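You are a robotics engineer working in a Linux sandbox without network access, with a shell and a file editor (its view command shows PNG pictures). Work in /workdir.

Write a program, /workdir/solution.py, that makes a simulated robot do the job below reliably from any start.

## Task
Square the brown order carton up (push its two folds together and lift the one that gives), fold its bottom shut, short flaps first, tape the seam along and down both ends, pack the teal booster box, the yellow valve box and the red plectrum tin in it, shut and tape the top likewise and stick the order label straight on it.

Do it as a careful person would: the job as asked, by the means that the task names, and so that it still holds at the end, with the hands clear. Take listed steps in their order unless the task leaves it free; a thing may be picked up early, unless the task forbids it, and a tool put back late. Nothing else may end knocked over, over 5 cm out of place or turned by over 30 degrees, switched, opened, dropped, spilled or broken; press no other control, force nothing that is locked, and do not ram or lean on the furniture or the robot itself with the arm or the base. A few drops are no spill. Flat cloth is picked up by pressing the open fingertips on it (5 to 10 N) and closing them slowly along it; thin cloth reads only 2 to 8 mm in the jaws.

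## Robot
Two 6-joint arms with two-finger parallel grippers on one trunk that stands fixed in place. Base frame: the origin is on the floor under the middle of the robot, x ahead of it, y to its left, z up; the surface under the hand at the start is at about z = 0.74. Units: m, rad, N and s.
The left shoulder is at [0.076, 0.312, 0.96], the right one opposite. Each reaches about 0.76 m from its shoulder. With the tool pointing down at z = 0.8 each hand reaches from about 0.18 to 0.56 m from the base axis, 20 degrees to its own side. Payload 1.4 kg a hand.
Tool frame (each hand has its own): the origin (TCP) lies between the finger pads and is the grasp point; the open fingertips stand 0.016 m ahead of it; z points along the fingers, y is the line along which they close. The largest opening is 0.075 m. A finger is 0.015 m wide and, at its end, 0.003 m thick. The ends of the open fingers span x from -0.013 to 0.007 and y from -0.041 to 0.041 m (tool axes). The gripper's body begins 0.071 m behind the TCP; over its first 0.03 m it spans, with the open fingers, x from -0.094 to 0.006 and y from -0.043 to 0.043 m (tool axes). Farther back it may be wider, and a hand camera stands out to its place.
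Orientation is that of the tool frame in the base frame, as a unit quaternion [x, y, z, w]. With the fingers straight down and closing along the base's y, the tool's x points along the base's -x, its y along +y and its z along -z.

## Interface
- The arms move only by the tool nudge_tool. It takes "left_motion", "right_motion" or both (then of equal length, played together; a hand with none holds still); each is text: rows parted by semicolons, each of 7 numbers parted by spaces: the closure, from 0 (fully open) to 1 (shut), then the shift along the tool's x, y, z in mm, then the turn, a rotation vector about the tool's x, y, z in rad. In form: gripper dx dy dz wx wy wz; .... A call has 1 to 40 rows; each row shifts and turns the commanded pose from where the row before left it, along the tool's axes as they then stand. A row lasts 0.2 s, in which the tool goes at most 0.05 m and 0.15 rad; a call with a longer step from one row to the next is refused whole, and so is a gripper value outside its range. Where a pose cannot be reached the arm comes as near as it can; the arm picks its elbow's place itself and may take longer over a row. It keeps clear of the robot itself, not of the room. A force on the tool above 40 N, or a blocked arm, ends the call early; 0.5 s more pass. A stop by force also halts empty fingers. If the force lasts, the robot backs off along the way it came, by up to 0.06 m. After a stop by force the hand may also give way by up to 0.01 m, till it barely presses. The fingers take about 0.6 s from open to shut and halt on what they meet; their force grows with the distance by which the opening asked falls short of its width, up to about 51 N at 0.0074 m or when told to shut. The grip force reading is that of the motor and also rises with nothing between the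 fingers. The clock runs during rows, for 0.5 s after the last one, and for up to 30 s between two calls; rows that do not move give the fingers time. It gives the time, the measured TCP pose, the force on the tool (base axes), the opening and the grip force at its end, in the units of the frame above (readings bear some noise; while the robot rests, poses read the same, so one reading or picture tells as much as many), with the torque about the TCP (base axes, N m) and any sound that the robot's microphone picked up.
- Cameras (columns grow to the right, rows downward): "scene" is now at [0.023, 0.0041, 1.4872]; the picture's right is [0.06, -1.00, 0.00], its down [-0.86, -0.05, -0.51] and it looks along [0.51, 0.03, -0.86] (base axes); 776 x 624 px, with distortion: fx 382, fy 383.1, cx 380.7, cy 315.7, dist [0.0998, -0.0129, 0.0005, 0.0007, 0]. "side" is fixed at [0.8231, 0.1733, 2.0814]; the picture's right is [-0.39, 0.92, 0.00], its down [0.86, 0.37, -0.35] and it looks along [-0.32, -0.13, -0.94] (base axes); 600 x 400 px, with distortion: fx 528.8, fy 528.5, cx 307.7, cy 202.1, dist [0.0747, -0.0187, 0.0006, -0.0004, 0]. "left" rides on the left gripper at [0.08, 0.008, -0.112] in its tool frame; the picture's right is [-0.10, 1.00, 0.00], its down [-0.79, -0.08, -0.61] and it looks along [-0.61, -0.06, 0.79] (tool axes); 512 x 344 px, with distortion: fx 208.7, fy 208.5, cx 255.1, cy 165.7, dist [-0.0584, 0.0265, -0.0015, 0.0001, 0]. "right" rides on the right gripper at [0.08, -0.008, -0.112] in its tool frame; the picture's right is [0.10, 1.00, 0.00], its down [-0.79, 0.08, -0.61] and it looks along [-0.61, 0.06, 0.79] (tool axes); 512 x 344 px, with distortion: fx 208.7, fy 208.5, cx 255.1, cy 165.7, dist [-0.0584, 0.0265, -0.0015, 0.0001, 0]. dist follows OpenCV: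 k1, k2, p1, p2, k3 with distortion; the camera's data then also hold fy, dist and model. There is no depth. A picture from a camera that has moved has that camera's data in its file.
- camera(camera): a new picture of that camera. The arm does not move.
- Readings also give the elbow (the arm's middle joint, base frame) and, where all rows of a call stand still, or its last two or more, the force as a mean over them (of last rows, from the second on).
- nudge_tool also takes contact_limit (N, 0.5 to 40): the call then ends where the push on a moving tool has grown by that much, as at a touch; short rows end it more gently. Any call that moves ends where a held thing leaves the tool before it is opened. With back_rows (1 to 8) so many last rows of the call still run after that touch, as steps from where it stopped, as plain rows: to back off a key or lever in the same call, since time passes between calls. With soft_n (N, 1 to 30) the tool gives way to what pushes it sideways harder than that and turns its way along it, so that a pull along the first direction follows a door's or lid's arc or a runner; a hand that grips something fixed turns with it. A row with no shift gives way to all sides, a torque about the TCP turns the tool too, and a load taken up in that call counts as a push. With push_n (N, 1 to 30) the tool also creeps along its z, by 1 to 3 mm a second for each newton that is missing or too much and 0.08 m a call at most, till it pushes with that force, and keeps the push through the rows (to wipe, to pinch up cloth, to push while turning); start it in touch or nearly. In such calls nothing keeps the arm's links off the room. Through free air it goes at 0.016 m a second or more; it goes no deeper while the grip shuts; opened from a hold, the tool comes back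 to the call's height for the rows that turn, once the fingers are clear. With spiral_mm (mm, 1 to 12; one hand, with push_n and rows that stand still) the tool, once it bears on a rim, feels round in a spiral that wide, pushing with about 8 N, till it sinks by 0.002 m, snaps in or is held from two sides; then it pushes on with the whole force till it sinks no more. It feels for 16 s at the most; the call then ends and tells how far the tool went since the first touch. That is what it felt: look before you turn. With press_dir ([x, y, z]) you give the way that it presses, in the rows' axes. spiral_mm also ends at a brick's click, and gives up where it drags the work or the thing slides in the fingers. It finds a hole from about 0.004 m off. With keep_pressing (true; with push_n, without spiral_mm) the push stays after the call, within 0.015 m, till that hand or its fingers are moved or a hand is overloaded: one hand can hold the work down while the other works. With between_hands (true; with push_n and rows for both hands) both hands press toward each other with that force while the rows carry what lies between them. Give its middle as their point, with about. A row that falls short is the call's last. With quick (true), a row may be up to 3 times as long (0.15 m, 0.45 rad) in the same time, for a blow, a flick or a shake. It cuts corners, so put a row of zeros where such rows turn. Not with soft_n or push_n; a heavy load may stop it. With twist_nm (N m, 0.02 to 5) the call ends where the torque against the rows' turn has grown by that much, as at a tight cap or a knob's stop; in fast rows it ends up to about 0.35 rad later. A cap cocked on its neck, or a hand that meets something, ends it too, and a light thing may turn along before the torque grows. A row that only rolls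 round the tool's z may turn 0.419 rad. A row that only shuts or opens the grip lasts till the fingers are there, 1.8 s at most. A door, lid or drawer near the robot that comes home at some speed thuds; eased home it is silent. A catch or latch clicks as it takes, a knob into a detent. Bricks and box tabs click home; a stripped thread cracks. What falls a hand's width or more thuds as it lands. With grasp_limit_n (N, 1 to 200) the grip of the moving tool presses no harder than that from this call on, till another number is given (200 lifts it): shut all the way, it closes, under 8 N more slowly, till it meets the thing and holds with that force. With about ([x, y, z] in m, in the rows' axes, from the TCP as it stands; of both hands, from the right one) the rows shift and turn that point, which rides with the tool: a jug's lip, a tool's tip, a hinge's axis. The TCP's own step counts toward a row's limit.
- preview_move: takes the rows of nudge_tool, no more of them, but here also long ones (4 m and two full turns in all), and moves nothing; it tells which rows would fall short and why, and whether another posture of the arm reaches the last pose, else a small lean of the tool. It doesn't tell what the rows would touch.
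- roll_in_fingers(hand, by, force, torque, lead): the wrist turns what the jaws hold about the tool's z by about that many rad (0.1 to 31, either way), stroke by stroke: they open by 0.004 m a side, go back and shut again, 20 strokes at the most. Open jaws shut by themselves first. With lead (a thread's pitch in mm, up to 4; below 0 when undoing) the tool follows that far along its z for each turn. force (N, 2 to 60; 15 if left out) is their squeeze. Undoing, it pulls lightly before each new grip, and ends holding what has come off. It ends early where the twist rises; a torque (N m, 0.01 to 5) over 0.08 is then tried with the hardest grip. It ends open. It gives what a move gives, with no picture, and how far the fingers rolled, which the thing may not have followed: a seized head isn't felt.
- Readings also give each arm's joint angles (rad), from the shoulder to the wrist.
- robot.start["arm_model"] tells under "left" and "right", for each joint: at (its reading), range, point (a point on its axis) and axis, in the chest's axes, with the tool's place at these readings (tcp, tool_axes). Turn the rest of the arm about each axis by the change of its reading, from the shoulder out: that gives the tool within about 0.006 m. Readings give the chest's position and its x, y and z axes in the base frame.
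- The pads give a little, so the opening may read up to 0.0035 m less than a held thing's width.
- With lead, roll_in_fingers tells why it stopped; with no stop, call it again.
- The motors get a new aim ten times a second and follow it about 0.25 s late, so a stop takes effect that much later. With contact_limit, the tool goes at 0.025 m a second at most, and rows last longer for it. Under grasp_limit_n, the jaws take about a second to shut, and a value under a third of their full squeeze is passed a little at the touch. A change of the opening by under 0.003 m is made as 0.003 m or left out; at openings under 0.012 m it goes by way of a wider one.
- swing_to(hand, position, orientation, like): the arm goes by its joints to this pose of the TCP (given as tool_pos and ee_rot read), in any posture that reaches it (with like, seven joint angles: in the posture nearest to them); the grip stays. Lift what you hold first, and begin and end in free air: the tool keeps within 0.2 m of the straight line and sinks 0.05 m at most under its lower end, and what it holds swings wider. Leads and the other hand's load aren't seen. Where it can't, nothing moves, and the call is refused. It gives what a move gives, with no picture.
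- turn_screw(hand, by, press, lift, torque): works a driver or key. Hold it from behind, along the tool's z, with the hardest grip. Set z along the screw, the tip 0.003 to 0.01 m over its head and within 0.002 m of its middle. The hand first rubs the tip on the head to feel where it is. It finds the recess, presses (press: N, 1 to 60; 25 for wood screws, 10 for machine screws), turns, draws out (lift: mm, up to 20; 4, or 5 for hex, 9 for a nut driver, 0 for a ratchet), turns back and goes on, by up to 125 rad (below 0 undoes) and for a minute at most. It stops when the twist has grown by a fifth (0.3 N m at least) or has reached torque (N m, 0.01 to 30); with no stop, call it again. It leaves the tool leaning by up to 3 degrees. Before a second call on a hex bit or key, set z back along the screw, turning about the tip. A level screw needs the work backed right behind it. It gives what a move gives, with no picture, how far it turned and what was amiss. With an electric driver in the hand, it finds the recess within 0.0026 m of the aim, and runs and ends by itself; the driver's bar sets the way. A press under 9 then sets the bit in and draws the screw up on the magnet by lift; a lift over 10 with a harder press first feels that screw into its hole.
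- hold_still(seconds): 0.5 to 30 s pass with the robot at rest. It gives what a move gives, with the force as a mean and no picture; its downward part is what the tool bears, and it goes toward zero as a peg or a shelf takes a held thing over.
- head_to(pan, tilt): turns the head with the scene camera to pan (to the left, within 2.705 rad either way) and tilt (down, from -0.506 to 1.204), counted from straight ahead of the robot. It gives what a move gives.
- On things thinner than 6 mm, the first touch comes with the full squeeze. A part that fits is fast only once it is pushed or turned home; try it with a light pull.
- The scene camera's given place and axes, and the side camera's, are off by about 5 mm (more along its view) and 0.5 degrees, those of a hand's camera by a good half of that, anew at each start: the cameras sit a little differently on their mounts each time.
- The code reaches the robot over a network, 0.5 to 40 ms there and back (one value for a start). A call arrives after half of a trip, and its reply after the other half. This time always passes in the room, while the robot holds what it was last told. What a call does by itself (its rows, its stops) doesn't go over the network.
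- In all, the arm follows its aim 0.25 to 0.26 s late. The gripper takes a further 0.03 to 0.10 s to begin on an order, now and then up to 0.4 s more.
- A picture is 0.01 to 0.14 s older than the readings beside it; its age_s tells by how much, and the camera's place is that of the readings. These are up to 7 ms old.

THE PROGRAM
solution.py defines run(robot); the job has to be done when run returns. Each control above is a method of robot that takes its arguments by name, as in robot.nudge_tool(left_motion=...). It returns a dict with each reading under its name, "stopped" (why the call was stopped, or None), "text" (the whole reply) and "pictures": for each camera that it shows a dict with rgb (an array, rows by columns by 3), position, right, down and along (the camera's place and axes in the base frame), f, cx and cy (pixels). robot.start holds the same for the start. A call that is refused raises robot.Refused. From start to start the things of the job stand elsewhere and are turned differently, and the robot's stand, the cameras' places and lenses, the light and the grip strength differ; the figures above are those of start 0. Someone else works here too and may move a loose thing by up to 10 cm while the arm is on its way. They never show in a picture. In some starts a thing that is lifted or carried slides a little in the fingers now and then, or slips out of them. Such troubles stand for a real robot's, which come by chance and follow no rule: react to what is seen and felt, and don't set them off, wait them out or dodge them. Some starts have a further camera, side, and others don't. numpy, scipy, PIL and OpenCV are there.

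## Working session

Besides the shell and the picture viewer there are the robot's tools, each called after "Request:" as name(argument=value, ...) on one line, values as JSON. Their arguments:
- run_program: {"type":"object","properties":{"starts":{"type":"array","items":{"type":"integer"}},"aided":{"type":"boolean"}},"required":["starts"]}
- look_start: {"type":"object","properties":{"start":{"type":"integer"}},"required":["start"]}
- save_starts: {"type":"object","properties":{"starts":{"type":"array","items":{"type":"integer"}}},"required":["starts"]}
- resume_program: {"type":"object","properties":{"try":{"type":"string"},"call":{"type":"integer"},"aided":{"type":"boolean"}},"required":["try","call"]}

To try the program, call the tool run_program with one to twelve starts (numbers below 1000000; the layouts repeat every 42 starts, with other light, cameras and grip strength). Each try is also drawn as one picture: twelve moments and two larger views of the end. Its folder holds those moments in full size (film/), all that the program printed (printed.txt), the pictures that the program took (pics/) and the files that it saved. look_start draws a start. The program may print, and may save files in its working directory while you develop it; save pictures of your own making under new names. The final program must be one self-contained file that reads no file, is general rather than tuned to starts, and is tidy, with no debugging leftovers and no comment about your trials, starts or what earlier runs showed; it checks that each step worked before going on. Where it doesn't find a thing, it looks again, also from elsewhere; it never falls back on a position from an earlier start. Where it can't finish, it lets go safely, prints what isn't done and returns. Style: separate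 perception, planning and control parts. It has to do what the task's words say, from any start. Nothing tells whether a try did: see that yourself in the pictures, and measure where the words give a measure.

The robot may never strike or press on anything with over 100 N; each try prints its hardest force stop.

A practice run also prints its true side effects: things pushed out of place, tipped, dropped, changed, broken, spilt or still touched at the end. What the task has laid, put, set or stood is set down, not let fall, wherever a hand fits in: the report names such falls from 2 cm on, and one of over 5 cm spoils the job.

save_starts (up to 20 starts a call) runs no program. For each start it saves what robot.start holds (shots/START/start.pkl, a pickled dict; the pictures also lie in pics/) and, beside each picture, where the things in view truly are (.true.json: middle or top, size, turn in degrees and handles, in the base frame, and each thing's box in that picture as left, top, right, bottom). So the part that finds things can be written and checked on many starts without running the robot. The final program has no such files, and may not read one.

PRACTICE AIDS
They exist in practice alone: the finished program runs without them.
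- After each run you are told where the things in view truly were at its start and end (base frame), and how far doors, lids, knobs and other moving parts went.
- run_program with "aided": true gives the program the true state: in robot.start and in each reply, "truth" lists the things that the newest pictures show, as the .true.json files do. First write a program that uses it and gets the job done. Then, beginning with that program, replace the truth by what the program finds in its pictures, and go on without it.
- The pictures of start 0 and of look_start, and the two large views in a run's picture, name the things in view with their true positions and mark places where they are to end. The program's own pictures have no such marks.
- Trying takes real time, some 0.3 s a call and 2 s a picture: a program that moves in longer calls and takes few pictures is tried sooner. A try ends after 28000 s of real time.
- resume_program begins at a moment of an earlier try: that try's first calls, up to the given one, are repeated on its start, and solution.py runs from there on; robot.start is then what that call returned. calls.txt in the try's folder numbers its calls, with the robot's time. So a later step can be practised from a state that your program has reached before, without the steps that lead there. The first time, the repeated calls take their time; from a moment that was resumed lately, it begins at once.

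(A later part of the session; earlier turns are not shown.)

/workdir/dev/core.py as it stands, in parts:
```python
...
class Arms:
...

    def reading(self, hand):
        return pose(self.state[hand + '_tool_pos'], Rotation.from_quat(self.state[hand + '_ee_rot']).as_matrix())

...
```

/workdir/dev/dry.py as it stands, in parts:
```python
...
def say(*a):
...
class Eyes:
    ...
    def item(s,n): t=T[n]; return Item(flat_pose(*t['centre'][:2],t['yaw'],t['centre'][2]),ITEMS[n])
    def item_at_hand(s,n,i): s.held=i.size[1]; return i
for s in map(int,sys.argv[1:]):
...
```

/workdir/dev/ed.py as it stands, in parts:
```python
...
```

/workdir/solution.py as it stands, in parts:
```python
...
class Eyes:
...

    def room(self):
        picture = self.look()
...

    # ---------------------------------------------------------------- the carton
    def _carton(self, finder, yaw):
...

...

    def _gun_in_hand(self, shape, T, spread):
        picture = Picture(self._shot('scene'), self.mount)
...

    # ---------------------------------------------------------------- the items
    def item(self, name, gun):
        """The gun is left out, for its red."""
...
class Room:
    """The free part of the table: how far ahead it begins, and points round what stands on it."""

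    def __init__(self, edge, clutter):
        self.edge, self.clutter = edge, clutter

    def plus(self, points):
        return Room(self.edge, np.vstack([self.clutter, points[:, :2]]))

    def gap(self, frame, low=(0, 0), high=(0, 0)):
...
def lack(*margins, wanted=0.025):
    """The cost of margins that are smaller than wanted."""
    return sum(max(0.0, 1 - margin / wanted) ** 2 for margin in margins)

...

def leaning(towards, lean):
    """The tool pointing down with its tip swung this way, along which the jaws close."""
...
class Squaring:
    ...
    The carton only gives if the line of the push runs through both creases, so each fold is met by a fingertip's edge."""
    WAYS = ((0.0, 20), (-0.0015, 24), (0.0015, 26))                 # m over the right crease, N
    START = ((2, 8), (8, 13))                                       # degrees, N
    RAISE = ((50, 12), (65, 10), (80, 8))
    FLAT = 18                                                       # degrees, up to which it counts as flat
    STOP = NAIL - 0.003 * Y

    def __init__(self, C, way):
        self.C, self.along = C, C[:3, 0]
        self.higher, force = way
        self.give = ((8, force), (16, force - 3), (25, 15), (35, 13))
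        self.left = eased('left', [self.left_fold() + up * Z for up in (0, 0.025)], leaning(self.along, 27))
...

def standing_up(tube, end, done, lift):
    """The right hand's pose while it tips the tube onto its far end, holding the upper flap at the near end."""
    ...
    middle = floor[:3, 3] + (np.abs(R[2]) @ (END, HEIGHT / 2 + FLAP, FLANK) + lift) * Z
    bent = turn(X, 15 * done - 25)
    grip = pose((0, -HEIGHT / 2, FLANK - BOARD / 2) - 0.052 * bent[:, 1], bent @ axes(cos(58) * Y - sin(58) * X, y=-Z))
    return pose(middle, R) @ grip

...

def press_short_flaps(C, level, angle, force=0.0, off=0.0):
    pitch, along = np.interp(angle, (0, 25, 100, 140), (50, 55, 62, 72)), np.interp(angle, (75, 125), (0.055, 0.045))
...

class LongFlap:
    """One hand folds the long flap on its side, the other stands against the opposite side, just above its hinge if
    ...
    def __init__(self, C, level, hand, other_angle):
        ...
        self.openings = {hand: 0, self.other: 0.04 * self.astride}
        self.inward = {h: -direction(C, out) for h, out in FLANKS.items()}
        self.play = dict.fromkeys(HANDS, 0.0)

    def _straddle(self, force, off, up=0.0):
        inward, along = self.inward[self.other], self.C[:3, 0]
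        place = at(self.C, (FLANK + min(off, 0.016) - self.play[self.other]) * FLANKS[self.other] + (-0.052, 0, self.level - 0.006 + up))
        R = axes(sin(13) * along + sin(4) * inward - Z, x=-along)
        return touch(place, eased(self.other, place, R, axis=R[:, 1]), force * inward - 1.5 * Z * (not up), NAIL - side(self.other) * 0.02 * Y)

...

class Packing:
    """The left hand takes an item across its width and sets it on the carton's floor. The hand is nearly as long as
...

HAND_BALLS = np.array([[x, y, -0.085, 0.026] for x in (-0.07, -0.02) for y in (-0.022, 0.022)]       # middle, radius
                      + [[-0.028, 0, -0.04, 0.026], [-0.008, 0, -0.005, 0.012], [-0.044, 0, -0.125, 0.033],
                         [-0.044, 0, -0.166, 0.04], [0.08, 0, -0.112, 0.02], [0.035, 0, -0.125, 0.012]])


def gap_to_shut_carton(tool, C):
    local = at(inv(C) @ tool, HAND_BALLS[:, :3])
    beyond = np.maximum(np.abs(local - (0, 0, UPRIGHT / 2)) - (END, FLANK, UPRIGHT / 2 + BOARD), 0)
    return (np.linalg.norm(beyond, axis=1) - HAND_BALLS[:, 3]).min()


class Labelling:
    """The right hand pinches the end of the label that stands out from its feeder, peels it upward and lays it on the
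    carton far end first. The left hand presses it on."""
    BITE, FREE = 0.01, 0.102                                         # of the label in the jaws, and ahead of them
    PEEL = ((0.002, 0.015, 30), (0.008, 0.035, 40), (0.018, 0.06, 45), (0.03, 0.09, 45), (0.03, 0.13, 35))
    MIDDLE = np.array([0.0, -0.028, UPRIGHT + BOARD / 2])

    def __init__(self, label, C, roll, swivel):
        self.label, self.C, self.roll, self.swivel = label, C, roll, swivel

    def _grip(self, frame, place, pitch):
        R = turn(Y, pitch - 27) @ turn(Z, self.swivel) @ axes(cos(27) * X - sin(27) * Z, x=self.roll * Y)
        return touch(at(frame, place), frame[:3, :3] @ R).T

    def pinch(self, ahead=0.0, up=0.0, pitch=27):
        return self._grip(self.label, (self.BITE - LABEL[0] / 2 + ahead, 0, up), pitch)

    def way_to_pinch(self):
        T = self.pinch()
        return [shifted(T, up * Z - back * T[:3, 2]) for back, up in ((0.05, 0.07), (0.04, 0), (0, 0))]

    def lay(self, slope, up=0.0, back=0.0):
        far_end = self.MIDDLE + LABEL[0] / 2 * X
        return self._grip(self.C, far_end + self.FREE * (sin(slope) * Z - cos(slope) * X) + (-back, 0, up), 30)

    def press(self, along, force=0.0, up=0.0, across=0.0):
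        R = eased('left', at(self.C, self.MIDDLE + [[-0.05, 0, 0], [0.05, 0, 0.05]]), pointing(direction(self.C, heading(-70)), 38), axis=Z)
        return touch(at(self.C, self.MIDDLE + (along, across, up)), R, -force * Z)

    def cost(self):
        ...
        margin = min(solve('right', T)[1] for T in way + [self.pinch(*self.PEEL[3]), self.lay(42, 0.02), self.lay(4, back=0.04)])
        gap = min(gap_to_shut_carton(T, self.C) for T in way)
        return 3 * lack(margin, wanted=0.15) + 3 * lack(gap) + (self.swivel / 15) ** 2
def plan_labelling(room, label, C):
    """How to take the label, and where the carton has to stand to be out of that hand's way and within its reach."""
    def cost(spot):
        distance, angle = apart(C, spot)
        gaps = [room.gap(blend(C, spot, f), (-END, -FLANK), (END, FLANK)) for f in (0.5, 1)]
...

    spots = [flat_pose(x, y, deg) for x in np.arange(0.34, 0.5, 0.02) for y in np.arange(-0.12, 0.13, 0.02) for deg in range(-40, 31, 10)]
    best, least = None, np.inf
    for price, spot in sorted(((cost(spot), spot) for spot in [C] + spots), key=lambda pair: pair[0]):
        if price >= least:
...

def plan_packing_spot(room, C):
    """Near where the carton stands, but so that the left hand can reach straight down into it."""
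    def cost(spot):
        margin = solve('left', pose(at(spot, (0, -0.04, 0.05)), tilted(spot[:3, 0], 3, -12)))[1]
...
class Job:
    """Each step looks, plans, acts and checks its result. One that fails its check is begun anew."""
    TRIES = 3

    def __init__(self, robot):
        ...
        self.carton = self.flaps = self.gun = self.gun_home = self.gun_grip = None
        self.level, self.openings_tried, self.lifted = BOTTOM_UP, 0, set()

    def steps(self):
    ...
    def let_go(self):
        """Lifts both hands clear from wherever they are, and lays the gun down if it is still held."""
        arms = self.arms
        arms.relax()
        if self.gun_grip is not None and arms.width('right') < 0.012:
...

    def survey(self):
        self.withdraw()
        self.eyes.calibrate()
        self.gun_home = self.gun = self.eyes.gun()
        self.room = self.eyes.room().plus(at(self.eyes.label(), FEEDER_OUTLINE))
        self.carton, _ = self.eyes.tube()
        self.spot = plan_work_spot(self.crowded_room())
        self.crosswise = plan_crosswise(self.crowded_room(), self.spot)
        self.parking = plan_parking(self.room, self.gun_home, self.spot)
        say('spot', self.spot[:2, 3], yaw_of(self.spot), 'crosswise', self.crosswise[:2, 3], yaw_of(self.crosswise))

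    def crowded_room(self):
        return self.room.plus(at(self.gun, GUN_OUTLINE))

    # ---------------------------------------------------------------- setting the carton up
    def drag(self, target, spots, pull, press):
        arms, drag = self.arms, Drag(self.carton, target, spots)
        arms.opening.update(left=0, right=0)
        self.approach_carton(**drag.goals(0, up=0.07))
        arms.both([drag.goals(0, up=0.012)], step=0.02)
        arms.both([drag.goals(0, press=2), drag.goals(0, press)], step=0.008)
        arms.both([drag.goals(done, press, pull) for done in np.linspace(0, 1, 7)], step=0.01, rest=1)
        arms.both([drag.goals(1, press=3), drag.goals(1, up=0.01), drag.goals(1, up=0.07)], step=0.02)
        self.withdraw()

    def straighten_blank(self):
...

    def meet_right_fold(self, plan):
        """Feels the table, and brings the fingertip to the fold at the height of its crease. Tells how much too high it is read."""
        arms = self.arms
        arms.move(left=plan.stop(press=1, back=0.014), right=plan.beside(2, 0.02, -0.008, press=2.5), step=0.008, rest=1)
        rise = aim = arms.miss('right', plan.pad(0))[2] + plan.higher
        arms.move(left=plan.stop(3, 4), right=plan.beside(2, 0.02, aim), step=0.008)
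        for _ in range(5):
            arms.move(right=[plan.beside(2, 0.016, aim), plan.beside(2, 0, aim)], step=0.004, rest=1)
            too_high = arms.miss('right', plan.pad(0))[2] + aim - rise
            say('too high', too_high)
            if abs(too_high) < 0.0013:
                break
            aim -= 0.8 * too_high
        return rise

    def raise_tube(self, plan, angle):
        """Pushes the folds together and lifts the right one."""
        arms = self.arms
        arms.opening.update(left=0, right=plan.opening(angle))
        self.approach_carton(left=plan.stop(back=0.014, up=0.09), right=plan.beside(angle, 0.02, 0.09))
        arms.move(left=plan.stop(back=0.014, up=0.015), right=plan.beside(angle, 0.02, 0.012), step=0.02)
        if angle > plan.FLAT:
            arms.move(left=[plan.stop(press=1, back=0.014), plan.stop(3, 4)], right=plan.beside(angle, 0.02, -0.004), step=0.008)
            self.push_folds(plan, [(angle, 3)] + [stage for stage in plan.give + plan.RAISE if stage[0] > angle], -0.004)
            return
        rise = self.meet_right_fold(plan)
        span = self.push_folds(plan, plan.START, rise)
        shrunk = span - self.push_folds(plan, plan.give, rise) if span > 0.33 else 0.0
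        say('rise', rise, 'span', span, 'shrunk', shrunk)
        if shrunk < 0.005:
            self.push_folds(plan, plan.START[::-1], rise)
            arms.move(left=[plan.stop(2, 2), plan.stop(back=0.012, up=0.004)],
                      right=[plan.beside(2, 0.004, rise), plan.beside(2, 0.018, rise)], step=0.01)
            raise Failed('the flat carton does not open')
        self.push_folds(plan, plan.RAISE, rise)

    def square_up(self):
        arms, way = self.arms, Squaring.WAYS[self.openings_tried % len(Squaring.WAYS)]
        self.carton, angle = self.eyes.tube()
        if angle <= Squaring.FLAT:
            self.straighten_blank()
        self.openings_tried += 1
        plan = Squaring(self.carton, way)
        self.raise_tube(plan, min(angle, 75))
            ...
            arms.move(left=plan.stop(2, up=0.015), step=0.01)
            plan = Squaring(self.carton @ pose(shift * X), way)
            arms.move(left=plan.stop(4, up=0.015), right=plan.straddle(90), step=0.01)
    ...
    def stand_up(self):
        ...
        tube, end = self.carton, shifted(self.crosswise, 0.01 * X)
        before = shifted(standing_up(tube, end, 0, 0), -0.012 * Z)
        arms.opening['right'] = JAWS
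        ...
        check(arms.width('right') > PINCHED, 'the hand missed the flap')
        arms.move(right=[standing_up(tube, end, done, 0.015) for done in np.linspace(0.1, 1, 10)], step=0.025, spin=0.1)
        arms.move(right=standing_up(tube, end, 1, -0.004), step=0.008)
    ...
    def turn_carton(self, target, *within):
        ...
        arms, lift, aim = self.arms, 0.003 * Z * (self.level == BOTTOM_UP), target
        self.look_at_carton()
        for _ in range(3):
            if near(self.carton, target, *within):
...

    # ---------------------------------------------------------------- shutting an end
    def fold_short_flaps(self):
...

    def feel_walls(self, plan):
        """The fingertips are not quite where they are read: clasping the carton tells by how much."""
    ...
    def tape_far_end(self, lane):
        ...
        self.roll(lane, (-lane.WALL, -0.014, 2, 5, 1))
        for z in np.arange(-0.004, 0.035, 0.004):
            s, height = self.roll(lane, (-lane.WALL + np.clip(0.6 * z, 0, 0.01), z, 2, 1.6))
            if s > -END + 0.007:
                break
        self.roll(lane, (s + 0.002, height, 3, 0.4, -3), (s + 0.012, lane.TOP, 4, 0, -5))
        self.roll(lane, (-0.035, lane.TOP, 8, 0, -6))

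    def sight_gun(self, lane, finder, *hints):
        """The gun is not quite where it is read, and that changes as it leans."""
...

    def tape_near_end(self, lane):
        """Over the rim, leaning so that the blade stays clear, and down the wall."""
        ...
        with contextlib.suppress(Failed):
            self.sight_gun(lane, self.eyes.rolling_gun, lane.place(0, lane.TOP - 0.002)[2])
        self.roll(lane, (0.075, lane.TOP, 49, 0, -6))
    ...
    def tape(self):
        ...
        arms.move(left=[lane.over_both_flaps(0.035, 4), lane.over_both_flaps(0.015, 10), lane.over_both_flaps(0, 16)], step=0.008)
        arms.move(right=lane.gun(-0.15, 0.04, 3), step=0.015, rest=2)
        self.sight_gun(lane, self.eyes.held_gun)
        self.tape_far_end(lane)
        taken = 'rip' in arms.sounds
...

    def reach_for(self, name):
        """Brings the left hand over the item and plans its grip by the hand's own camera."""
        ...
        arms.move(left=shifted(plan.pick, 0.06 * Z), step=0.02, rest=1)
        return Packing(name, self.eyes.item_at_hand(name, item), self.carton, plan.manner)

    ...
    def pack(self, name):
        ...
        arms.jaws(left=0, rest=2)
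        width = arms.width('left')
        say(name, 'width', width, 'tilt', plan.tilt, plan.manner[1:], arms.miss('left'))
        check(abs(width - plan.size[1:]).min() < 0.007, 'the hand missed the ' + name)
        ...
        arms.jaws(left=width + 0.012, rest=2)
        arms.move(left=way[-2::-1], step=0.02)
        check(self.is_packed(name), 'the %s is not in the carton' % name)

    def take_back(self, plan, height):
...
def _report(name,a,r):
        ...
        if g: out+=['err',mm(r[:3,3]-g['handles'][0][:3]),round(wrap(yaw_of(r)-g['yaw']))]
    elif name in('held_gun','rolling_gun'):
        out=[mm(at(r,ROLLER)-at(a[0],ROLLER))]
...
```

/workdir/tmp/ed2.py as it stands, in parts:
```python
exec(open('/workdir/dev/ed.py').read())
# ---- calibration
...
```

```bash
cd /workdir; grep -h "rise .* span" runs/080_start*/detail.txt | cut -c1-70 | tr '\n' ';'; echo; for s in 4 20 10; do echo == $s; awk '/^5:/,/^6:/' runs/080_start$s/detail.txt | grep -v "> gun \|> carton " | cut -c1-150 | head -24; done
```

```text
   rise -0.0008 span 0.3535 shrunk 0.0152;   rise -0.0 span 0.3547 shrunk 0.0132;   rise -0.0006 span 0.3592 shrunk -0.0002;   rise -0.002 span 0.3591 shrunk 0.0;   rise 0.0008 span 0.359 shrunk 0.0159;   rise -0.0009 span 0.363 shrunk 0.0139;   rise -0.0009 span 0.3521 shrunk 0.0131;   rise 0.0062 span 0.2569 shrunk 0.0;   rise 0.0087 span 0.2716 shrunk 0.0;   rise -0.0006 span 0.3522 shrunk 0.0138;   rise -0.0016 span 0.3576 shrunk 0.0135;   rise -0.0002 span 0.2519 shrunk 0.0;   rise -0.0014 span 0.3567 shrunk 0.0127;   rise -0.0006 span 0.3612 shrunk 0.0022;   rise -0.0023 span 0.3613 shrunk 0.0019;   rise 0.0008 span 0.3612 shrunk 0.0171;   rise 0.001 span 0.3599 shrunk 0.0135;   rise 0.0006 span 0.356 shrunk 0.0116;
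== 4
5:taping the bottom 406.5 real 942
   > gun_at_hand 416.4 [ 410 -522  768] 0 err [ 2 -9 -1] -2 1.0
   width 0.022
   > gun_at_hand 446.1 [ 430 -594  772] 41 err [ -4 -13   3] -2 0.975
   width 0.0218
  ! reach right -0.071 [-0.779  0.879  0.633  1.607  1.31   1.656] t 449.6
   > held_gun 466.5 [ 1 -1  9] err [-4  0 20] 0.625
   -0.150 -0.055 470.3 [-149    3  -55] 2 F [-0.2 -1.7 -1.2] L [ -3   0 -19] true [-154    0  -76] 3 [ 3 76] -37.0
   -0.126 -0.055 472.2 [-117    1  -60] 0 F [ 5.5 -0.3 -0.2] L [ -3   0 -19] true [-129   -1  -82] 2 [ 3 76] -37.0
   ahead 0.0021
   -0.126 -0.035 473.6 [-118    0  -39] 0 F [ 5.5 -0.3  0.9] L [ -3   0 -19] true [-128   -2  -62] 2 [ 3 76] -37.0
   -0.126 -0.014 475.0 [-119   -1  -17] 0 F [4.6 0.1 0.7] L [ -3   0 -20] true [-127   -4  -40] 2 [ 3 76] -37.0 rip
   -0.126 -0.004 476.2 [-122    0   -6] 1 F [ 1.3 -0.3 -0.2] L [ -3   0 -19] true [-127   -4  -29] 2 [ 3 76] -37.0
   -0.126 0.000 477.2 [-122    1   -4] 1 F [ 1.4 -0.4  0. ] L [ -3   0 -19] true [-126   -1  -26] 2 [ 3 76] -37.0
   -0.123 0.004 478.2 [-121    1   -3] 1 F [1.6 0.2 0.5] L [ -3   0 -19] true [-126   -2  -26] 2 [ 3 76] -37.0
   -0.121 0.008 479.2 [-121    1   -1] 1 F [1.8 0.4 0.7] L [ -3   0 -19] true [-127   -3  -24] 2 [ 3 76] -37.0
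   -0.118 0.012 480.2 [-121   -1    5] 1 F [1.9 0.6 0.9] L [ -3   0 -19] true [-127   -2  -19] 3 [ 3 76] -37.0
   -0.116 0.016 481.2 [-121    0    8] 1 F [2.  0.5 1. ] L [ -3   0 -19] true [-126   -3  -15] 3 [ 3 76] -37.0
   -0.116 0.020 482.2 [-121    0   13] 2 F [2.  0.5 0.8] L [ -3   0 -19] true [-126   -2  -10] 3 [ 3 76] -37.0
   -0.116 0.024 483.2 [-121   -1   19] 2 F [2.  0.3 0.4] L [ -3   0 -19] true [-127   -4   -4] 3 [ 3 76] -37.0
   -0.116 0.028 484.2 [-118   -1   25] 1 F [1.8 0.1 0.4] L [ -3   0 -19] true [-122   -3    2] 3 [ 3 76] -37.0
   -0.116 0.032 485.2 [-117    0   25] 1 F [1.9 0.8 0.9] L [ -3   0 -19] true [-122   -3    3] 3 [ 3 76] -37.0
   -0.105 0.012 487.0 [-120   20  -19] 4 F [ 1.9 -0.2  0.1] L [ -3   0 -19] true [-126   18  -42] 5 [ 3 76] -37.0
   -0.035 0.012 490.0 [-111   17   -9] 16 F [7.2 0.2 0.6] L [ -3   0 -20] true [-128   20  -31] 19 [ 3 76] -37.0
== 20
5:taping the bottom 299.3 real 799
   > gun_at_hand 308.9 [ 362 -415  769] 2 err [10  2  0] 2 0.931
   width 0.0218
   > gun_at_hand 339.0 [ 394 -501  773] 40 err [ 3 -4  4] 1 0.996
   width 0.0218
   > held_gun 359.0 [-10  -6  13] err [-2 -3 15] 0.597
   -0.150 -0.055 362.9 [-149    4  -59] 2 F [-0.1 -1.  -0.6] L [ -3   0 -21] true [-147   -1  -74] 1 [-2 75] -31.0
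   -0.126 -0.055 364.7 [-121   -1  -63] 1 F [5.7 0.7 1. ] L [ -3   0 -21] true [-127   -2  -79] 1 [-2 75] -31.0
   ahead -0.0018
   -0.126 -0.035 366.1 [-119   -1  -41] 1 F [5.6 1.3 2.4] L [ -3   0 -21] true [-125   -4  -58] 0 [-2 75] -31.0
   -0.126 -0.014 367.5 [-119   -2  -22] 1 F [4.6 2.  2.6] L [ -3   0 -21] true [-127   -5  -39] 1 [-2 75] -31.0 rip
   -0.126 -0.004 368.6 [-122   -1  -10] 1 F [1.4 1.5 1.8] L [ -3   0 -21] true [-126   -5  -27] 0 [-2 75] -31.0
   -0.126 0.000 369.6 [-123    0   -8] 1 F [1.5 1.7 1.9] L [ -3   0 -21] true [-127   -3  -25] 1 [-2 75] -31.0
   -0.123 0.004 370.6 [-122    0   -4] 1 F [1.6 1.5 1.3] L [ -3   0 -21] true [-127   -4  -21] 1 [-2 75] -31.0
   -0.121 0.008 371.6 [-122    0   -1] 1 F [1.6 1.  0.9] L [ -3   0 -21] true [-127   -4  -18] 1 [-2 75] -31.0
   -0.118 0.012 372.6 [-122    0    5] 2 F [1.8 0.8 0.8] L [ -3   0 -21] true [-126   -2  -11] 1 [-2 75] -31.0
   -0.116 0.016 373.6 [-122    1    7] 2 F [1.9 0.7 0.7] L [ -3   0 -21] true [-127   -2  -10] 1 [-2 75] -31.0
   -0.116 0.020 374.6 [-122    1   10] 2 F [2.  0.8 0.7] L [ -3   0 -21] true [-127   -2   -7] 1 [-2 75] -31.0
   -0.116 0.024 375.6 [-119   -1   17] 2 F [1.8 0.8 0.6] L [ -3   0 -21] true [-125   -5    1] 2 [-2 75] -31.0
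   -0.116 0.028 376.5 [-114   -1   21] 1 F [1.4 0.8 0.4] L [ -3   0 -21] true [-118   -5    5] 0 [-2 75] -31.0
   -0.116 0.032 377.5 [-114    0   22] 1 F [1.4 1.4 0.8] L [ -3   0 -21] true [-116   -3    6] 0 [-2 75] -31.0
   -0.102 0.012 379.3 [-122   20  -26] 4 F [2.2 0.4 0.3] L [ -3   0 -21] true [-129   19  -43] 4 [-2 75] -31.0
   -0.035 0.012 382.3 [-115   19  -18] 16 F [7.9 1.6 2.3] L [ -3   0 -21] true [-130   21  -35] 17 [-2 75] -31.0
   RETRY 382.3 the tape gun is stuck
== 10
5:taping the bottom 412.1 real 961
   > gun_at_hand 420.8 [ 474 -496  767] -3 err [10  0 -2] -2 1.0
   width 0.0218
   > gun_at_hand 449.0 [ 466 -567  769] 40 err [  1 -12   0] -3 0.999
   width 0.0218
  ! reach right -0.075 [-0.684  0.929  0.552  1.611  1.314  1.764] t 452.2
   > carton_has_moved 463.2 False 0.093 19.439 0.024 0.401 20.566 0.688
   > held_gun 468.8 [ 6 -8 -4] err [1 3 1] 0.693
   -0.150 -0.055 472.2 [-146    2  -60] 2 F [-0.3 -0.   1.8] L [ -1   0 -17] true [-145    0  -67] 0 [ 2 76] -32.0
   -0.126 -0.055 473.9 [-120    0  -62] 1 F [5.7 0.3 1.3] L [ -1   0 -17] true [-128    2  -68] 0 [ 2 76] -32.0
   ahead -0.0011
   -0.126 -0.035 475.3 [-119   -1  -39] 1 F [5.6 0.3 2.3] L [ -1   0 -17] true [-126    2  -44] -1 [ 2 76] -32.0 rip
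   -0.126 -0.014 476.6 [-120   -1  -18] 1 F [4.7 0.6 2.1] L [ -1   0 -17] true [-127    1  -25] 0 [ 2 76] -32.0 rip
   -0.126 -0.004 477.8 [-123   -1   -8] 1 F [1.5 0.7 0.8] L [ -1   0 -17] true [-127    1  -14] 0 [ 2 76] -32.0
   -0.126 0.000 478.8 [-123   -1   -6] 1 F [1.6 1.  1. ] L [ -1   0 -17] true [-128    0  -11] 0 [ 2 76] -32.0
   -0.123 0.004 479.7 [-123    0    0] 1 F [1.6 0.8 1.1] L [ -1   0 -17] true [-126    0   -6] 0 [ 2 76] -32.0
   -0.121 0.008 480.6 [-123    1    1] 1 F [1.7 0.7 1.3] L [ -1   0 -17] true [-127    2   -6] 0 [ 2 76] -32.0
   -0.118 0.012 481.6 [-118   -1   10] 1 F [1.5 0.6 1.1] L [ -1   0 -17] true [-121    1    3] 0 [ 2 76] -32.0
   -0.116 0.016 482.5 [-117    0   12] 1 F [1.6 0.5 1.1] L [ -1   0 -17] true [-122    1    6] 0 [ 2 76] -32.0
   -0.116 0.020 483.5 [-112   -1   16] 1 F [1.3 0.8 1. ] L [ -1   0 -17] true [-116   -2   10] -1 [ 2 76] -32.0
   -0.116 0.024 484.4 [-92   2  16] -2 F [0.2 0.8 1. ] L [ -1   0 -17] true [-94   3  11] -4 [ 2 76] -32.0
   -0.080 0.012 486.4 [-76   0  15] 3 F [-0.4 -1.1 -6.1] L [ -1   0 -17] true [-79   0  10] 2 [ 2 76] -32.0 snap, rip
   -0.035 0.012 488.7 [-45  -2  15] 9 F [ 0.3 -0.2 -5.7] L [ -1   0 -17] true [-48  -2  10] 8 [ 2 76] -32.0 rip
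   0.005 0.012 499.7 [ 1  0 17] 25 F [-0.1 -0.6 -6.6] L [ -1   1 -19] true [-7  2 11] 25 [ 2 76] -32.0 rip, rip
```

```bash
cd /workdir; cat > tmp/ed3.py <<'E'
exec(open('/workdir/dev/ed.py').read())
# ---------------- core
sub('core','''    def reading(self, hand):
        return pose(self.state''','''    def correct(self, hand, misreading):
        self.misreading[hand] = misreading
        self.goal[hand] = Goal(self.pose(hand))

    def reading(self, hand):
        return pose(self.state''')
# ---------------- room
sub('plan','''    """The free part of the table: how far ahead it begins, and points round what stands on it."""

    def __init__(self, edge, clutter):
        self.edge, self.clutter = edge, clutter

    def plus(self, points):
        return Room(self.edge, np.vstack([self.clutter, points[:, :2]]))
''','''    """The free part of the table: how far ahead it begins, points round what stands on it, and how far left it ends."""
    FURNITURE = TABLE + 0.17                                         # what stands beside the table may be this high

    def __init__(self, edge, clutter, fence):
        self.edge, self.clutter, self.fence = edge, clutter, fence

    def plus(self, points):
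        return Room(self.edge, np.vstack([self.clutter, points[:, :2]]), self.fence)

    def gap_to_fence(self, places):
        beyond = (self.edge + 0.14, self.fence, -self.FURNITURE) - places * (1, 1, -1)
        return np.linalg.norm(np.maximum(beyond, 0), axis=-1) + np.minimum(beyond.max(axis=-1), 0)
''')
sub('plan',"    return sum(max(0.0, 1 - margin / wanted) ** 2 for margin in margins)","    return sum(np.maximum(0.0, 1 - margin / wanted) ** 2 for margin in margins)")
between('eyes',"    def room(self):","    # ---------------------------------------------------------------- the carton",'''    def room(self, gun):
        """The tray with the items may stand right at the table's left edge."""
        picture = self.look()
        edge, fence = find_table_edge(picture), max(self.item(name, gun)[1, 3] for name in ITEMS) + 0.065
        return Room(edge, find_clutter(picture, edge), fence)

''')
between('eyes',"    def item(self, name, gun):","    def item_at_hand(",'''    def item(self, name, gun, *carton):
        """Outside the carton. The gun is left out too, for its red."""
        cover = [at(gun, corners((-0.07, -0.03, -0.03), (0.19, 0.09, 0.03)))]
        cover += [at(C, corners((-END, -FLANK, 0), (END, FLANK, UPRIGHT + FLAP))) for C in carton]
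        return self._find(name, lambda picture: find_item(picture, name, (*ANYWHERE, (-90, 90, 15)), FROM_THE_HEAD), cover)

''')
between('eyes',"    def _gun_in_hand(self","    # ---------------------------------------------------------------- the items",'''    def held_gun(self, expected, shape, level):
        """With its roller at this height."""
        picture, roller = Picture(self._shot('scene'), self.mounts['scene']), pose(at(expected, ROLLER))
        about_roller = inv(roller) @ expected
        roller[2, 3], shape = level, shape.placed(about_roller)
        found = picture.adjust(shape, roller, (0.006, 0.006, 0.0003, 1, 1, 1), picture.colour('red', 'orange'), (6, 4, 2.5, 1.5, 1, 0.7))
        note(picture.judge(shape.placed(found))[1])
        check(picture.judge(shape.placed(found))[1] > 0.4, 'the tape gun is not held as it should be')
        return found @ about_roller

''')
# ---------------- moves
sub('moves','''def leaning(towards, lean):''','''SIGHTING = np.array([[0.2, 0.4, 1.7, 0.9, 1.3, 0.2], [0.3, 0.7, 1.7, 0.4, 0.6, 1.4], [0.6, 0.1, 2.4, -0.1, 1.7, 1.6],     # joint angles in
                     [0.9, 0.6, 1.1, 1.2, 1.8, 1.2], [1.0, 0.7, 1.6, 1.0, 2.5, -0.1], [0.5, 0.3, 1.8, 0.9, 1.2, -1.3]])   # which a hand sees the table


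def leaning(towards, lean):''')
sub('moves','''    WAYS = ((0.0, 20), (-0.0015, 24), (0.0015, 26))                 # m over the right crease, N
    START''','''    START''')
sub('moves','''    def __init__(self, C, way):
        self.C, self.along = C, C[:3, 0]
        self.higher, force = way
''','''    def __init__(self, C, force):
        self.C, self.along = C, C[:3, 0]
''')
sub('moves',"def standing_up(tube, end, done, lift):","def standing_up(tube, end, done, lift, bend=25):")
sub('moves','''    bent = turn(X, 15 * done - 25)
    grip = pose((0, -HEIGHT / 2, FLANK - BOARD / 2) - 0.052 * bent[:, 1], bent @ axes(cos(58) * Y - sin(58) * X, y=-Z))
''','''    hinge, flap = np.array([0.01, -HEIGHT / 2, FLANK - BOARD / 2]), -turn(X, 15 * done - 25)[:, 1]
    grip = pose(hinge + 0.05 * flap, turn(X, 15 * done - bend) @ axes(cos(58) * Y - sin(58) * X, y=-Z))
''')
between('moves',"def press_short_flaps(","class LongFlap",'''class ShortFlaps:
    """The carton slides at any push, so while one hand starts its flap the other stands against the opposite end."""

    def __init__(self, C, level):
        self.C, self.level = C, level

    def _press(self, hand, angle, force, off, along=None):
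        along = along or np.interp(angle, (75, 125), (0.055, 0.045))
        place, normal = on_flap(self.C, self.level, ENDS[hand], angle, along, off)
        R = pointing(-direction(self.C, ENDS[hand]), np.interp(angle, (0, 25, 60, 100, 140), (36, 43, 55, 62, 72)))
        return touch(place, eased(hand, place, R, margin=0.15), -force * normal)

    def one(self, hand, other_angle, angle, force=0.0, off=0.0):
        other, stop = other_hand(hand), 0.015 if other_angle < 25 else -0.017
        return {hand: self._press(hand, angle, force, off), other: self._press(other, 0, force * cos(angle), off, stop)}

    def both(self, angle, force=0.0, off=0.0):
        return {h: self._press(h, angle, force, off) for h in HANDS}

    def clear(self):
        return {h: goal.shifted(0.05 * Z) for h, goal in self.both(0, off=0.04).items()}


''')
sub('moves','''        self.inward = {h: -direction(C, out) for h, out in FLANKS.items()}
        self.play = dict.fromkeys(HANDS, 0.0)

    def _straddle''','''        self.play = dict.fromkeys(HANDS, 0.0)

    @property
    def inward(self):
        return {h: -direction(self.C, out) for h, out in FLANKS.items()}

    def _straddle''')
between('moves',"class Packing:","class Labelling:",'''HAND_BALLS = np.array([[x, y, -0.085, 0.026] for x in (-0.07, -0.02) for y in (-0.022, 0.022)]       # middle, radius
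                      + [[-0.028, 0, -0.04, 0.026], [-0.008, 0, -0.005, 0.012], [-0.044, 0, -0.125, 0.033],
                         [-0.044, 0, -0.166, 0.04], [0.08, 0, -0.112, 0.02], [0.035, 0, -0.125, 0.012]])


def gap_to_carton(balls, C, height):
    """From a hand whose balls have their middles at these places."""
    beyond = np.abs(at(inv(C), balls) - height / 2 * Z) - (END, FLANK, height / 2)
    return (np.linalg.norm(np.maximum(beyond, 0), axis=-1) + np.minimum(beyond.max(axis=-1), 0) - HAND_BALLS[:, 3]).min(axis=-1)


def moving_cost(room, C, spot):
    gaps = [room.gap(blend(C, spot, f), (-END, -FLANK), (END, FLANK)) for f in (0.5, 1)]
    front, (distance, angle) = at(spot, corners((-END, -FLANK, 0), (END, FLANK, 0)))[:, 0].min(), apart(C, spot)
    return lack(*gaps, front + 0.04 - room.edge, wanted=0.02) + 0.3 * (distance > 0) + (distance / 0.12) ** 2 + (angle / 60) ** 2


class Packing:
    """The left hand takes an item across its width and sets it on the carton's floor. The hand is nearly as long as
    the carton, so an item that goes to an end is held off its middle. A manner tells which way along the item the
    hand faces as it picks, its tilt and its lean."""
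    PLACES = {'teal booster box': (0.026, 1, 0),                     # the grip along the item, its row, the least tilt
              'yellow valve box': (0.037, -1, 0),
              'red plectrum tin': (-0.022, -1, 25)}

    def __init__(self, name, item, C, manner=(1, 0, 0)):
        self.item, self.C, self.manner, self.size = item, C, manner, ITEMS[name]
        self.off_middle, self.row, least = self.PLACES[name]
        self.tilt = next((deg for deg in range(least, 45, 2) if solve('left', self._tool(1, 1, 0.05, deg))[1] > 0.06), 45)

    def picking(self, way, tilt, lean):
        along, height = way * self.item[:3, 0], self.size[2] / 2 + 0.016 - min(0.022, self.size[2] - 0.005)
        return pose(self.item[:3, 3] + self.off_middle * along + height * Z, tilted(along, tilt, lean))

    @property
    def pick(self):
        return self.picking(*self.manner)

    @property
    def held(self):
        way, tilt, _ = self.manner
        return inv(self.picking(way, tilt, 0)) @ pose(self.item[:3, 3], axes(Z, x=way * self.item[:3, 0]))

    def _tool(self, ahead, aside, z, tilt):
        """Once it is all the way ahead, the hand's camera is clear of the near flap."""
        s = 0.08 * cos(tilt) + 0.112 * sin(tilt) - 0.082 - 0.005 * (1 - ahead) * np.sign(tilt - 10)
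        lateral = aside * self.row * (WIDTH / 2 - self.size[1] / 2 - 0.016)
        return pose(at(self.C, (s, lateral, z)), tilted(self.C[:3, 0], tilt, 12 * aside * self.row))

    def _holding(self, ahead, aside, z):
        """With the item's lowest corner at this height."""
        for tilt in range(self.tilt, 60):
            T = self._tool(ahead, aside, z, self.tilt)
            T = pose(T[:3, 3], self._tool(ahead, aside, z, tilt)[:3, :3])
            T = shifted(T, (T[2, 3] - at(T @ self.held, corners(-self.size / 2, self.size / 2))[:, 2].min()) * Z)
            if solve('left', T)[1] > 0.05:
                break
        return T

    def way_in(self):
        return [self._holding(*stage) for stage in ((0, 0, UPRIGHT + FLAP + 0.025), (0, 0, 0.14), (0, 0.3, 0.09), (1, 1, 0.06), (1, 1, FLOOR))]

    def raised(self, height):
        """Above the tray."""
        place = self.pick[:3, 3] * (1, 1, 0) + height * Z
        return pose(place, eased('left', place, self.pick[:3, :3], ZERO))


def plan_packing(room, name, item, C, movable=True):
    """How to take the item, and where the carton has to stand to be out of that hand's way and within its reach."""
    manners = np.array(list(itertools.product((1, -1), range(-21, 46, 3), range(-21, 22, 3))))
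    picks = list(itertools.starmap(Packing(name, item, C).picking, manners))
    balls = np.array([at(T, HAND_BALLS[:, :3]) for T in picks])
    margins = np.array([min(solve('left', shifted(T, up * Z))[1] for up in (0, 0.06)) for T in picks])
    awkward = (5 * lack(margins, wanted=0.1) + lack((room.gap_to_fence(balls) - HAND_BALLS[:, 3]).min(axis=1), wanted=0.01)
               + abs(manners[:, 2]) / 10)
    spots = [flat_pose(x, y, deg) for x in np.arange(0.34, 0.49, 0.02) for y in np.arange(-0.13, 0.08, 0.01) for deg in range(-50, 1, 10)]
    best, least = None, np.inf
    for price, spot in sorted(((moving_cost(room, C, spot), spot) for spot in [C] + spots * movable), key=lambda pair: pair[0]):
        if price >= least:
            break
        plan = Packing(name, item, spot)
        costs = (price + awkward + ((plan.tilt - Packing.PLACES[name][2]) / 6) ** 2 + ((manners[:, 1] - plan.tilt) / 12) ** 2
                 + 3 * lack(gap_to_carton(balls, spot, UPRIGHT + FLAP)))
        if costs.min() < least:
            best, least, plan.manner = plan, costs.min(), tuple(manners[costs.argmin()])
    say('packing', best.C[:2, 3], yaw_of(best.C), best.tilt, best.manner, least)
    return best


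''')
sub('moves',"gap = min(gap_to_shut_carton(T, self.C) for T in way)","gap = min(gap_to_carton(at(T, HAND_BALLS[:, :3]), self.C, UPRIGHT + BOARD) for T in way)")
between('moves',"    def cost(spot):\n        distance, angle = apart(C, spot)","    spots = [flat_pose(x, y, deg) for x in np.arange(0.34, 0.5, 0.02)","")
sub('moves',"sorted(((cost(spot), spot) for spot in [C] + spots), key","sorted(((moving_cost(room, C, spot), spot) for spot in [C] + spots), key")
between('moves',"\n\ndef plan_packing_spot(",None,"")
# ---------------- steps
sub('steps',"TRIES = 3","TRIES = 5")
sub('steps',"        self.level, self.openings_tried, self.lifted = BOTTOM_UP, 0, set()\n","        self.level, self.lifted = BOTTOM_UP, set()\n        self.crease, self.squeeze = 0.0007, 23                       # where (m, upward) and how hard (N) the right fold is pushed\n")
between('steps',"    def survey(self):","    def crowded_room",'''    def survey(self):
        self.withdraw()
        self.eyes.calibrate_head()
        self.gun_home = self.gun = self.eyes.gun()
        self.room = self.eyes.room(self.gun).plus(at(self.eyes.label(), FEEDER_OUTLINE))
        self.spot = plan_work_spot(self.crowded_room())
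        self.crosswise = plan_crosswise(self.crowded_room(), self.spot)
        self.parking = plan_parking(self.room, self.gun_home, self.spot)
        say('spot', self.spot[:2, 3], yaw_of(self.spot), 'crosswise', self.crosswise[:2, 3], yaw_of(self.crosswise))
        for hand in HANDS:
            with contextlib.suppress(Failed):
                self.attempt(functools.partial(self.calibrate, hand))

    def calibrate(self, hand):
        """The hand looks at the flat carton from all sides, which tells how its arm's readings are off."""
        before, sights = self.eyes.tube()[0], []
        for posture in SIGHTING:
            self.arms.swing(**{hand: forward(hand, posture)})
            self.arms.wait(0.5)
            sights.append(self.eyes.sight(hand))
        self.withdraw(hand)
        check(near(self.eyes.tube()[0], before, 0.004, 1.5), 'the carton was moved')
        self.arms.correct(hand, self.eyes.misreading(hand, sights))

''')
between('steps',"    def meet_right_fold(","    def square_up(",'''    def meet_right_fold(self, plan):
        """Feels the table, and brings the fingertip to the fold at the height of its crease. Tells how much too high it is read."""
        arms = self.arms
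        arms.move(left=plan.stop(press=1, back=0.014), right=plan.beside(2, plan.AWAY, -0.008, press=2.5), step=0.008, rest=1)
        rise = aim = arms.miss('right', plan.pad(0))[2] + self.crease
        arms.move(left=plan.stop(3, 4), right=plan.beside(2, plan.AWAY, aim), step=0.008)
        for _ in range(5):
            arms.move(right=[plan.beside(2, 0.016, aim), plan.beside(2, 0, aim)], step=0.004, rest=1)
            too_high = arms.miss('right', plan.pad(0))[2] + aim - rise
            say('too high', too_high)
            if abs(too_high) < 0.0013:
                break
            aim -= 0.8 * too_high
        return rise

    def raise_tube(self, plan, angle):
        """Pushes the folds together and lifts the right one. Pushed too high, the fingertip slips over the fold;
        pushed too low, the carton does not give."""
        arms = self.arms
        arms.opening.update(left=0, right=plan.opening(angle))
        self.approach_carton(left=plan.stop(back=0.014, up=0.09), right=plan.beside(angle, plan.AWAY, 0.09))
        arms.move(left=plan.stop(back=0.014, up=0.015), right=plan.beside(angle, plan.AWAY, 0.012), step=0.02)
        if angle > plan.FLAT:
            arms.move(left=[plan.stop(press=1, back=0.014), plan.stop(3, 4)], right=plan.beside(angle, 0.02, -0.004), step=0.008)
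            self.push_folds(plan, [(angle, 3)] + [stage for stage in plan.give + plan.RAISE if stage[0] > angle], -0.004)
            return
        rise = self.meet_right_fold(plan)
        for stage in plan.START:
            span = self.push_folds(plan, [stage], rise)
            if span < 0.335:
                say('rise', rise, 'span', span)
                self.crease -= 0.002
                raise Failed('the fingertip slipped over the fold')
        shrunk = span - self.push_folds(plan, plan.give, rise)
        say('rise', rise, 'span', span, 'shrunk', shrunk)
        if shrunk < 0.005:
            self.push_folds(plan, plan.START[::-1], rise)
            arms.move(left=[plan.stop(2, 2), plan.stop(back=0.012, up=0.004)],
                      right=[plan.beside(2, 0.004, rise), plan.beside(2, 0.018, rise)], step=0.01)
            self.crease, self.squeeze = self.crease + 0.0015, 26
            raise Failed('the flat carton does not open')
        self.push_folds(plan, plan.RAISE, rise)

''')
sub('moves',"    STOP = NAIL - 0.003 * Y\n","    AWAY = 0.03                                                     # from the right fold, where the hand comes down\n    STOP = NAIL - 0.003 * Y\n")
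sub('steps',"        arms, way = self.arms, Squaring.WAYS[self.openings_tried % len(Squaring.WAYS)]\n","        arms = self.arms\n")
sub('steps',"        self.openings_tried += 1\n","")
sub('steps',"Squaring(self.carton, way)","Squaring(self.carton, self.squeeze)")
sub('steps',"Squaring(self.carton @ pose(shift * X), way)","Squaring(self.carton @ pose(shift * X), self.squeeze)")
between('steps',"        before = shifted(standing_up(tube, end, 0, 0), -0.012 * Z)","        arms.move(right=[standing_up(tube, end, done, 0.015)",'''        before = shifted(standing_up(tube, end, 0, -0.012, 35), -0.038 * tube[:3, 1])
        arms.opening['right'] = JAWS
        self.approach_carton(right=shifted(before, 0.06 * Z))
        arms.move(right=[before, standing_up(tube, end, 0, -0.012)], step=0.015)
        arms.opening['right'] = 0
        arms.move(right=standing_up(tube, end, 0, 0), step=0.004, rest=2)
        say('width', arms.width('right'))
        peek('pinch', 'right')
        check(arms.width('right') > PINCHED, 'the hand missed the flap')
''')
between('steps',"    # ---------------------------------------------------------------- shutting an end","    def feel_walls(",'''    def slide_carton(self, target, *within):
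        """Between two fingertips on its long walls."""
        arms = self.arms
        self.look_at_carton()
        for _ in range(3):
            if near(self.carton, target, *within):
                return
            plan = LongFlap(self.carton, self.level, 'right', 90)
            arms.opening.update(plan.openings)
            self.approach_carton(**plan.clear())
            self.feel_walls(plan)
            for done in np.linspace(0, 1, 2 + steps_between(self.carton, target, 0.02, 0.1))[1:]:
                plan.C = blend(self.carton, target, done)
                arms.both([plan.walls(4)], step=0.008)
            arms.both([plan.walls(off=0.02), plan.clear()], step=0.015)
            self.withdraw()
            self.look_at_carton(target)
        check(near(self.carton, target, 0.04, 12), 'the carton could not be brought to its place')

    # ---------------------------------------------------------------- shutting an end
    def fold_short_flaps(self):
        arms = self.arms
        self.turn_carton(self.crosswise, 0.03, 8)
        plan, angles = ShortFlaps(self.carton, self.level), dict(self.flaps['ends'])
        arms.opening.update(left=0.04, right=0.04)
        self.approach_carton(**plan.clear())
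        for hand in sorted((h for h in HANDS if angles[h] < 50), key=angles.get):
            fold = functools.partial(plan.one, hand, angles[other_hand(hand)])
            arms.both([fold(0, off=0.025)], step=0.02)
            arms.both([fold(0, 1), fold(0, 3), fold(25, 3.5), fold(50, 3.5), fold(85, 4)], step=0.008, rest=2)
            peek(hand)
            arms.both([fold(60, off=0.005), fold(25, off=0.02), fold(0, off=0.025)], step=0.02)
            angles[hand] = 50
        arms.both([plan.both(0, off=0.025), plan.both(25, off=0.005)], step=0.02)
        peek('started')
        arms.both([plan.both(50, 3), plan.both(75, 3), plan.both(100, 5), plan.both(140, 6)], step=0.01)
        peek('deep')
        arms.wait(8)
        arms.both([plan.both(90, off=0.005), plan.both(70, off=0.05)], step=0.015)
        arms.move(**plan.clear())
        self.withdraw()
        self.turn_carton(self.spot, 0.015, 5)
        check(min(self.flaps['ends'].values()) > 55, 'a short flap did not stay folded')

    def fold_long_flaps(self):
        for hand in ('right', 'left'):
            self.slide_carton(self.spot, 0.04, 12)
            if self.flaps['flanks'][hand] < 40:
                self.fold_long_flap(hand)
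                self.look_at_carton()
                check(self.flaps['flanks'][hand] > 40, 'a long flap did not stay folded')

''')
sub('steps','''        for z in np.arange(-0.004, 0.035, 0.004):
            s, height = self.roll(lane, (-lane.WALL + np.clip(0.6 * z, 0, 0.01), z, 2, 1.6))
            if s > -END + 0.007:
                break
''','''        for z in np.arange(-0.004, 0.045, 0.003):
            s, height = self.roll(lane, (-lane.WALL + np.clip(0.6 * z, 0, 0.01), z, 2, 1.6))
            if s > -END + 0.007:
                break
        s = min(s, -END + 0.009)
''')
between('steps',"    def sight_gun(","    def tape_near_end(",'''    def feel_top(self, lane):
        """The gun is not quite where it is read. Touching the carton beside the seam tells its height."""
        self.arms.move(right=[lane.gun(-0.085, z, 3, 0, up, 0.06) for z, up in ((0.04, 0), (0.022, 0))], step=0.015)
        self.arms.move(right=lane.gun(-0.085, lane.TOP - 0.006, 3, 0, -4, 0.06), step=0.006, rest=2)
        gpeek('top', lane)
        lane.higher = lane.roller(self.arms.pose('right'))[1] - lane.TOP
        say('higher', lane.higher)
        self.arms.move(right=[lane.gun(-0.085, 0.04, 3, aside=0.06), lane.gun(-0.15, 0.04, 3)], step=0.015, rest=2)

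    def sight_gun(self, lane, shape, z):
        """With the roller's height known, the head sees where the gun is. That changes as it leans."""
        tool = self.arms.pose('right')
        lane.grip = inv(self.eyes.held_gun(tool @ inv(lane.grip), shape, lane.place(0, z)[2])) @ tool
        lane.ahead = lane.higher = 0.0

''')
sub('steps',"self.sight_gun(lane, self.eyes.rolling_gun, lane.place(0, lane.TOP - 0.002)[2])","self.sight_gun(lane, TAPE_ROLL, lane.TOP - 0.002)")
sub('steps','''        arms.move(right=lane.gun(-0.15, 0.04, 3), step=0.015, rest=2)
        self.sight_gun(lane, self.eyes.held_gun)
''','''        self.feel_top(lane)
        self.sight_gun(lane, GUN, lane.roller(arms.pose('right'))[1])
''')
sub('steps','''        self.look_at_carton()
        self.take_gun(TAPING)''','''        self.slide_carton(self.spot, 0.022, 4)
        self.take_gun(TAPING)''')
between('steps',"    def reach_for(self, name):","        width = arms.width('left')\n        say(name",'''    def plan_item(self, name):
        """Makes room for the left hand beside the item. None if the item is no longer outside the carton."""
        self.look_at_carton()
        try:
            item = self.eyes.item(name, self.gun, *[self.carton] * (name in self.lifted))
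        except Failed:
            if name in self.lifted:
                return None
            raise
        self.turn_carton(plan_packing(self.crowded_room(), name, item, self.carton).C, 0.012, 5)
        return plan_packing(self.room, name, self.eyes.item(name, self.gun), self.carton, movable=False)

    def pack(self, name):
        arms, plan = self.arms, self.plan_item(name)
        if plan is None:
            return
        arms.opening['left'] = min(JAWS, plan.size[1] + 0.028)
        arms.swing(left=plan.raised(Room.FURNITURE + 0.03))
        arms.move(left=shifted(plan.pick, 0.06 * Z), step=0.02, rest=1)
        plan.item = self.eyes.item_at_hand(name, plan.item)
        way = plan.way_in()
        arms.move(left=[shifted(plan.pick, 0.035 * Z), plan.pick], step=0.012, rest=1)
        arms.jaws(left=0, rest=2)
''')
sub('steps','''        arms.move(left=way[-2::-1], step=0.02)
        check(self.is_packed(name), 'the %s is not in the carton' % name)
''','''        arms.move(left=way[-2:1:-1], step=0.02, rest=1)
        inside = self.eyes.item_is_inside(name, self.carton)
        ipeek()
        arms.move(left=way[1::-1], step=0.02)
        self.withdraw('left')
        check(inside, 'the %s is not in the carton' % name)
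''')
sub('steps',"plan.manner[1:]","plan.manner")
sub('hooks',"elif name in('held_gun','rolling_gun'):","elif name=='held_gun':")
E
python3 tmp/ed3.py && python3 dev/mk3.py peek=tap,label,squar,stand,fold,pack,turn && python3 -m pyflakes solution.py 2>/dev/null | head; cat dev/dry.py | head -30
```

```text
"""dry.py STARTS : runs the control on an ideal robot with ideal eyes"""
import sys,json,glob,pickle,time
exec(''.join(open('/workdir/dev/'+f+'.py').read() for f in ('core','things','vision','plan','moves','steps')))
np.set_printoptions(precision=3,suppress=True,linewidth=200)
TAG=['']
def say(*a):
    if a[0] in('RETRY','spot','plan','shift'): print('  ',*a)
def peek(*a): pass
gpeek=fpeek=ipeek=peek
def alltruth(s):
    T={}
    for f in glob.glob('/workdir/shots/%d/pics/*.true.json'%s): T.update({t['name']:t for t in list(json.load(open(f)).values())[-1]})
    for f in glob.glob('/workdir/runs/*_start%d/log.pkl'%s):
        if int(f.split('/')[-2][:3])<70: continue
        for l in pickle.load(open(f,'rb')):
            if 'truth' in l and l['tag'].startswith('0:'): T.update({k.replace('C','brown order carton') if k=='C' else k:v for k,v in l['truth'].items()})
    return T
class Robot:
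    class Refused(Exception): pass
    def __init__(s,st): s.start=st; s.st=dict(st); s.st['stopped']=None; s.t=0
    def head_to(s,**k): pass
    def preview_move(s,**k): return dict(text='ok')
    def hold_still(s,seconds): s.st=dict(s.st,t=s.st['t']+seconds); return s.st
    def nudge_tool(s,**k):
        A=J.arms; st=dict(s.st); n=0
        for h in HANDS:
            if h+'_motion' in k:
                n=k[h+'_motion'].count(';')+1; assert n<=40
                T=A.goal[h].T
                if h=='right' and TAG[0].startswith('squar') and abs(A.goal[h].wrench[:3]).max()>5: pass
```

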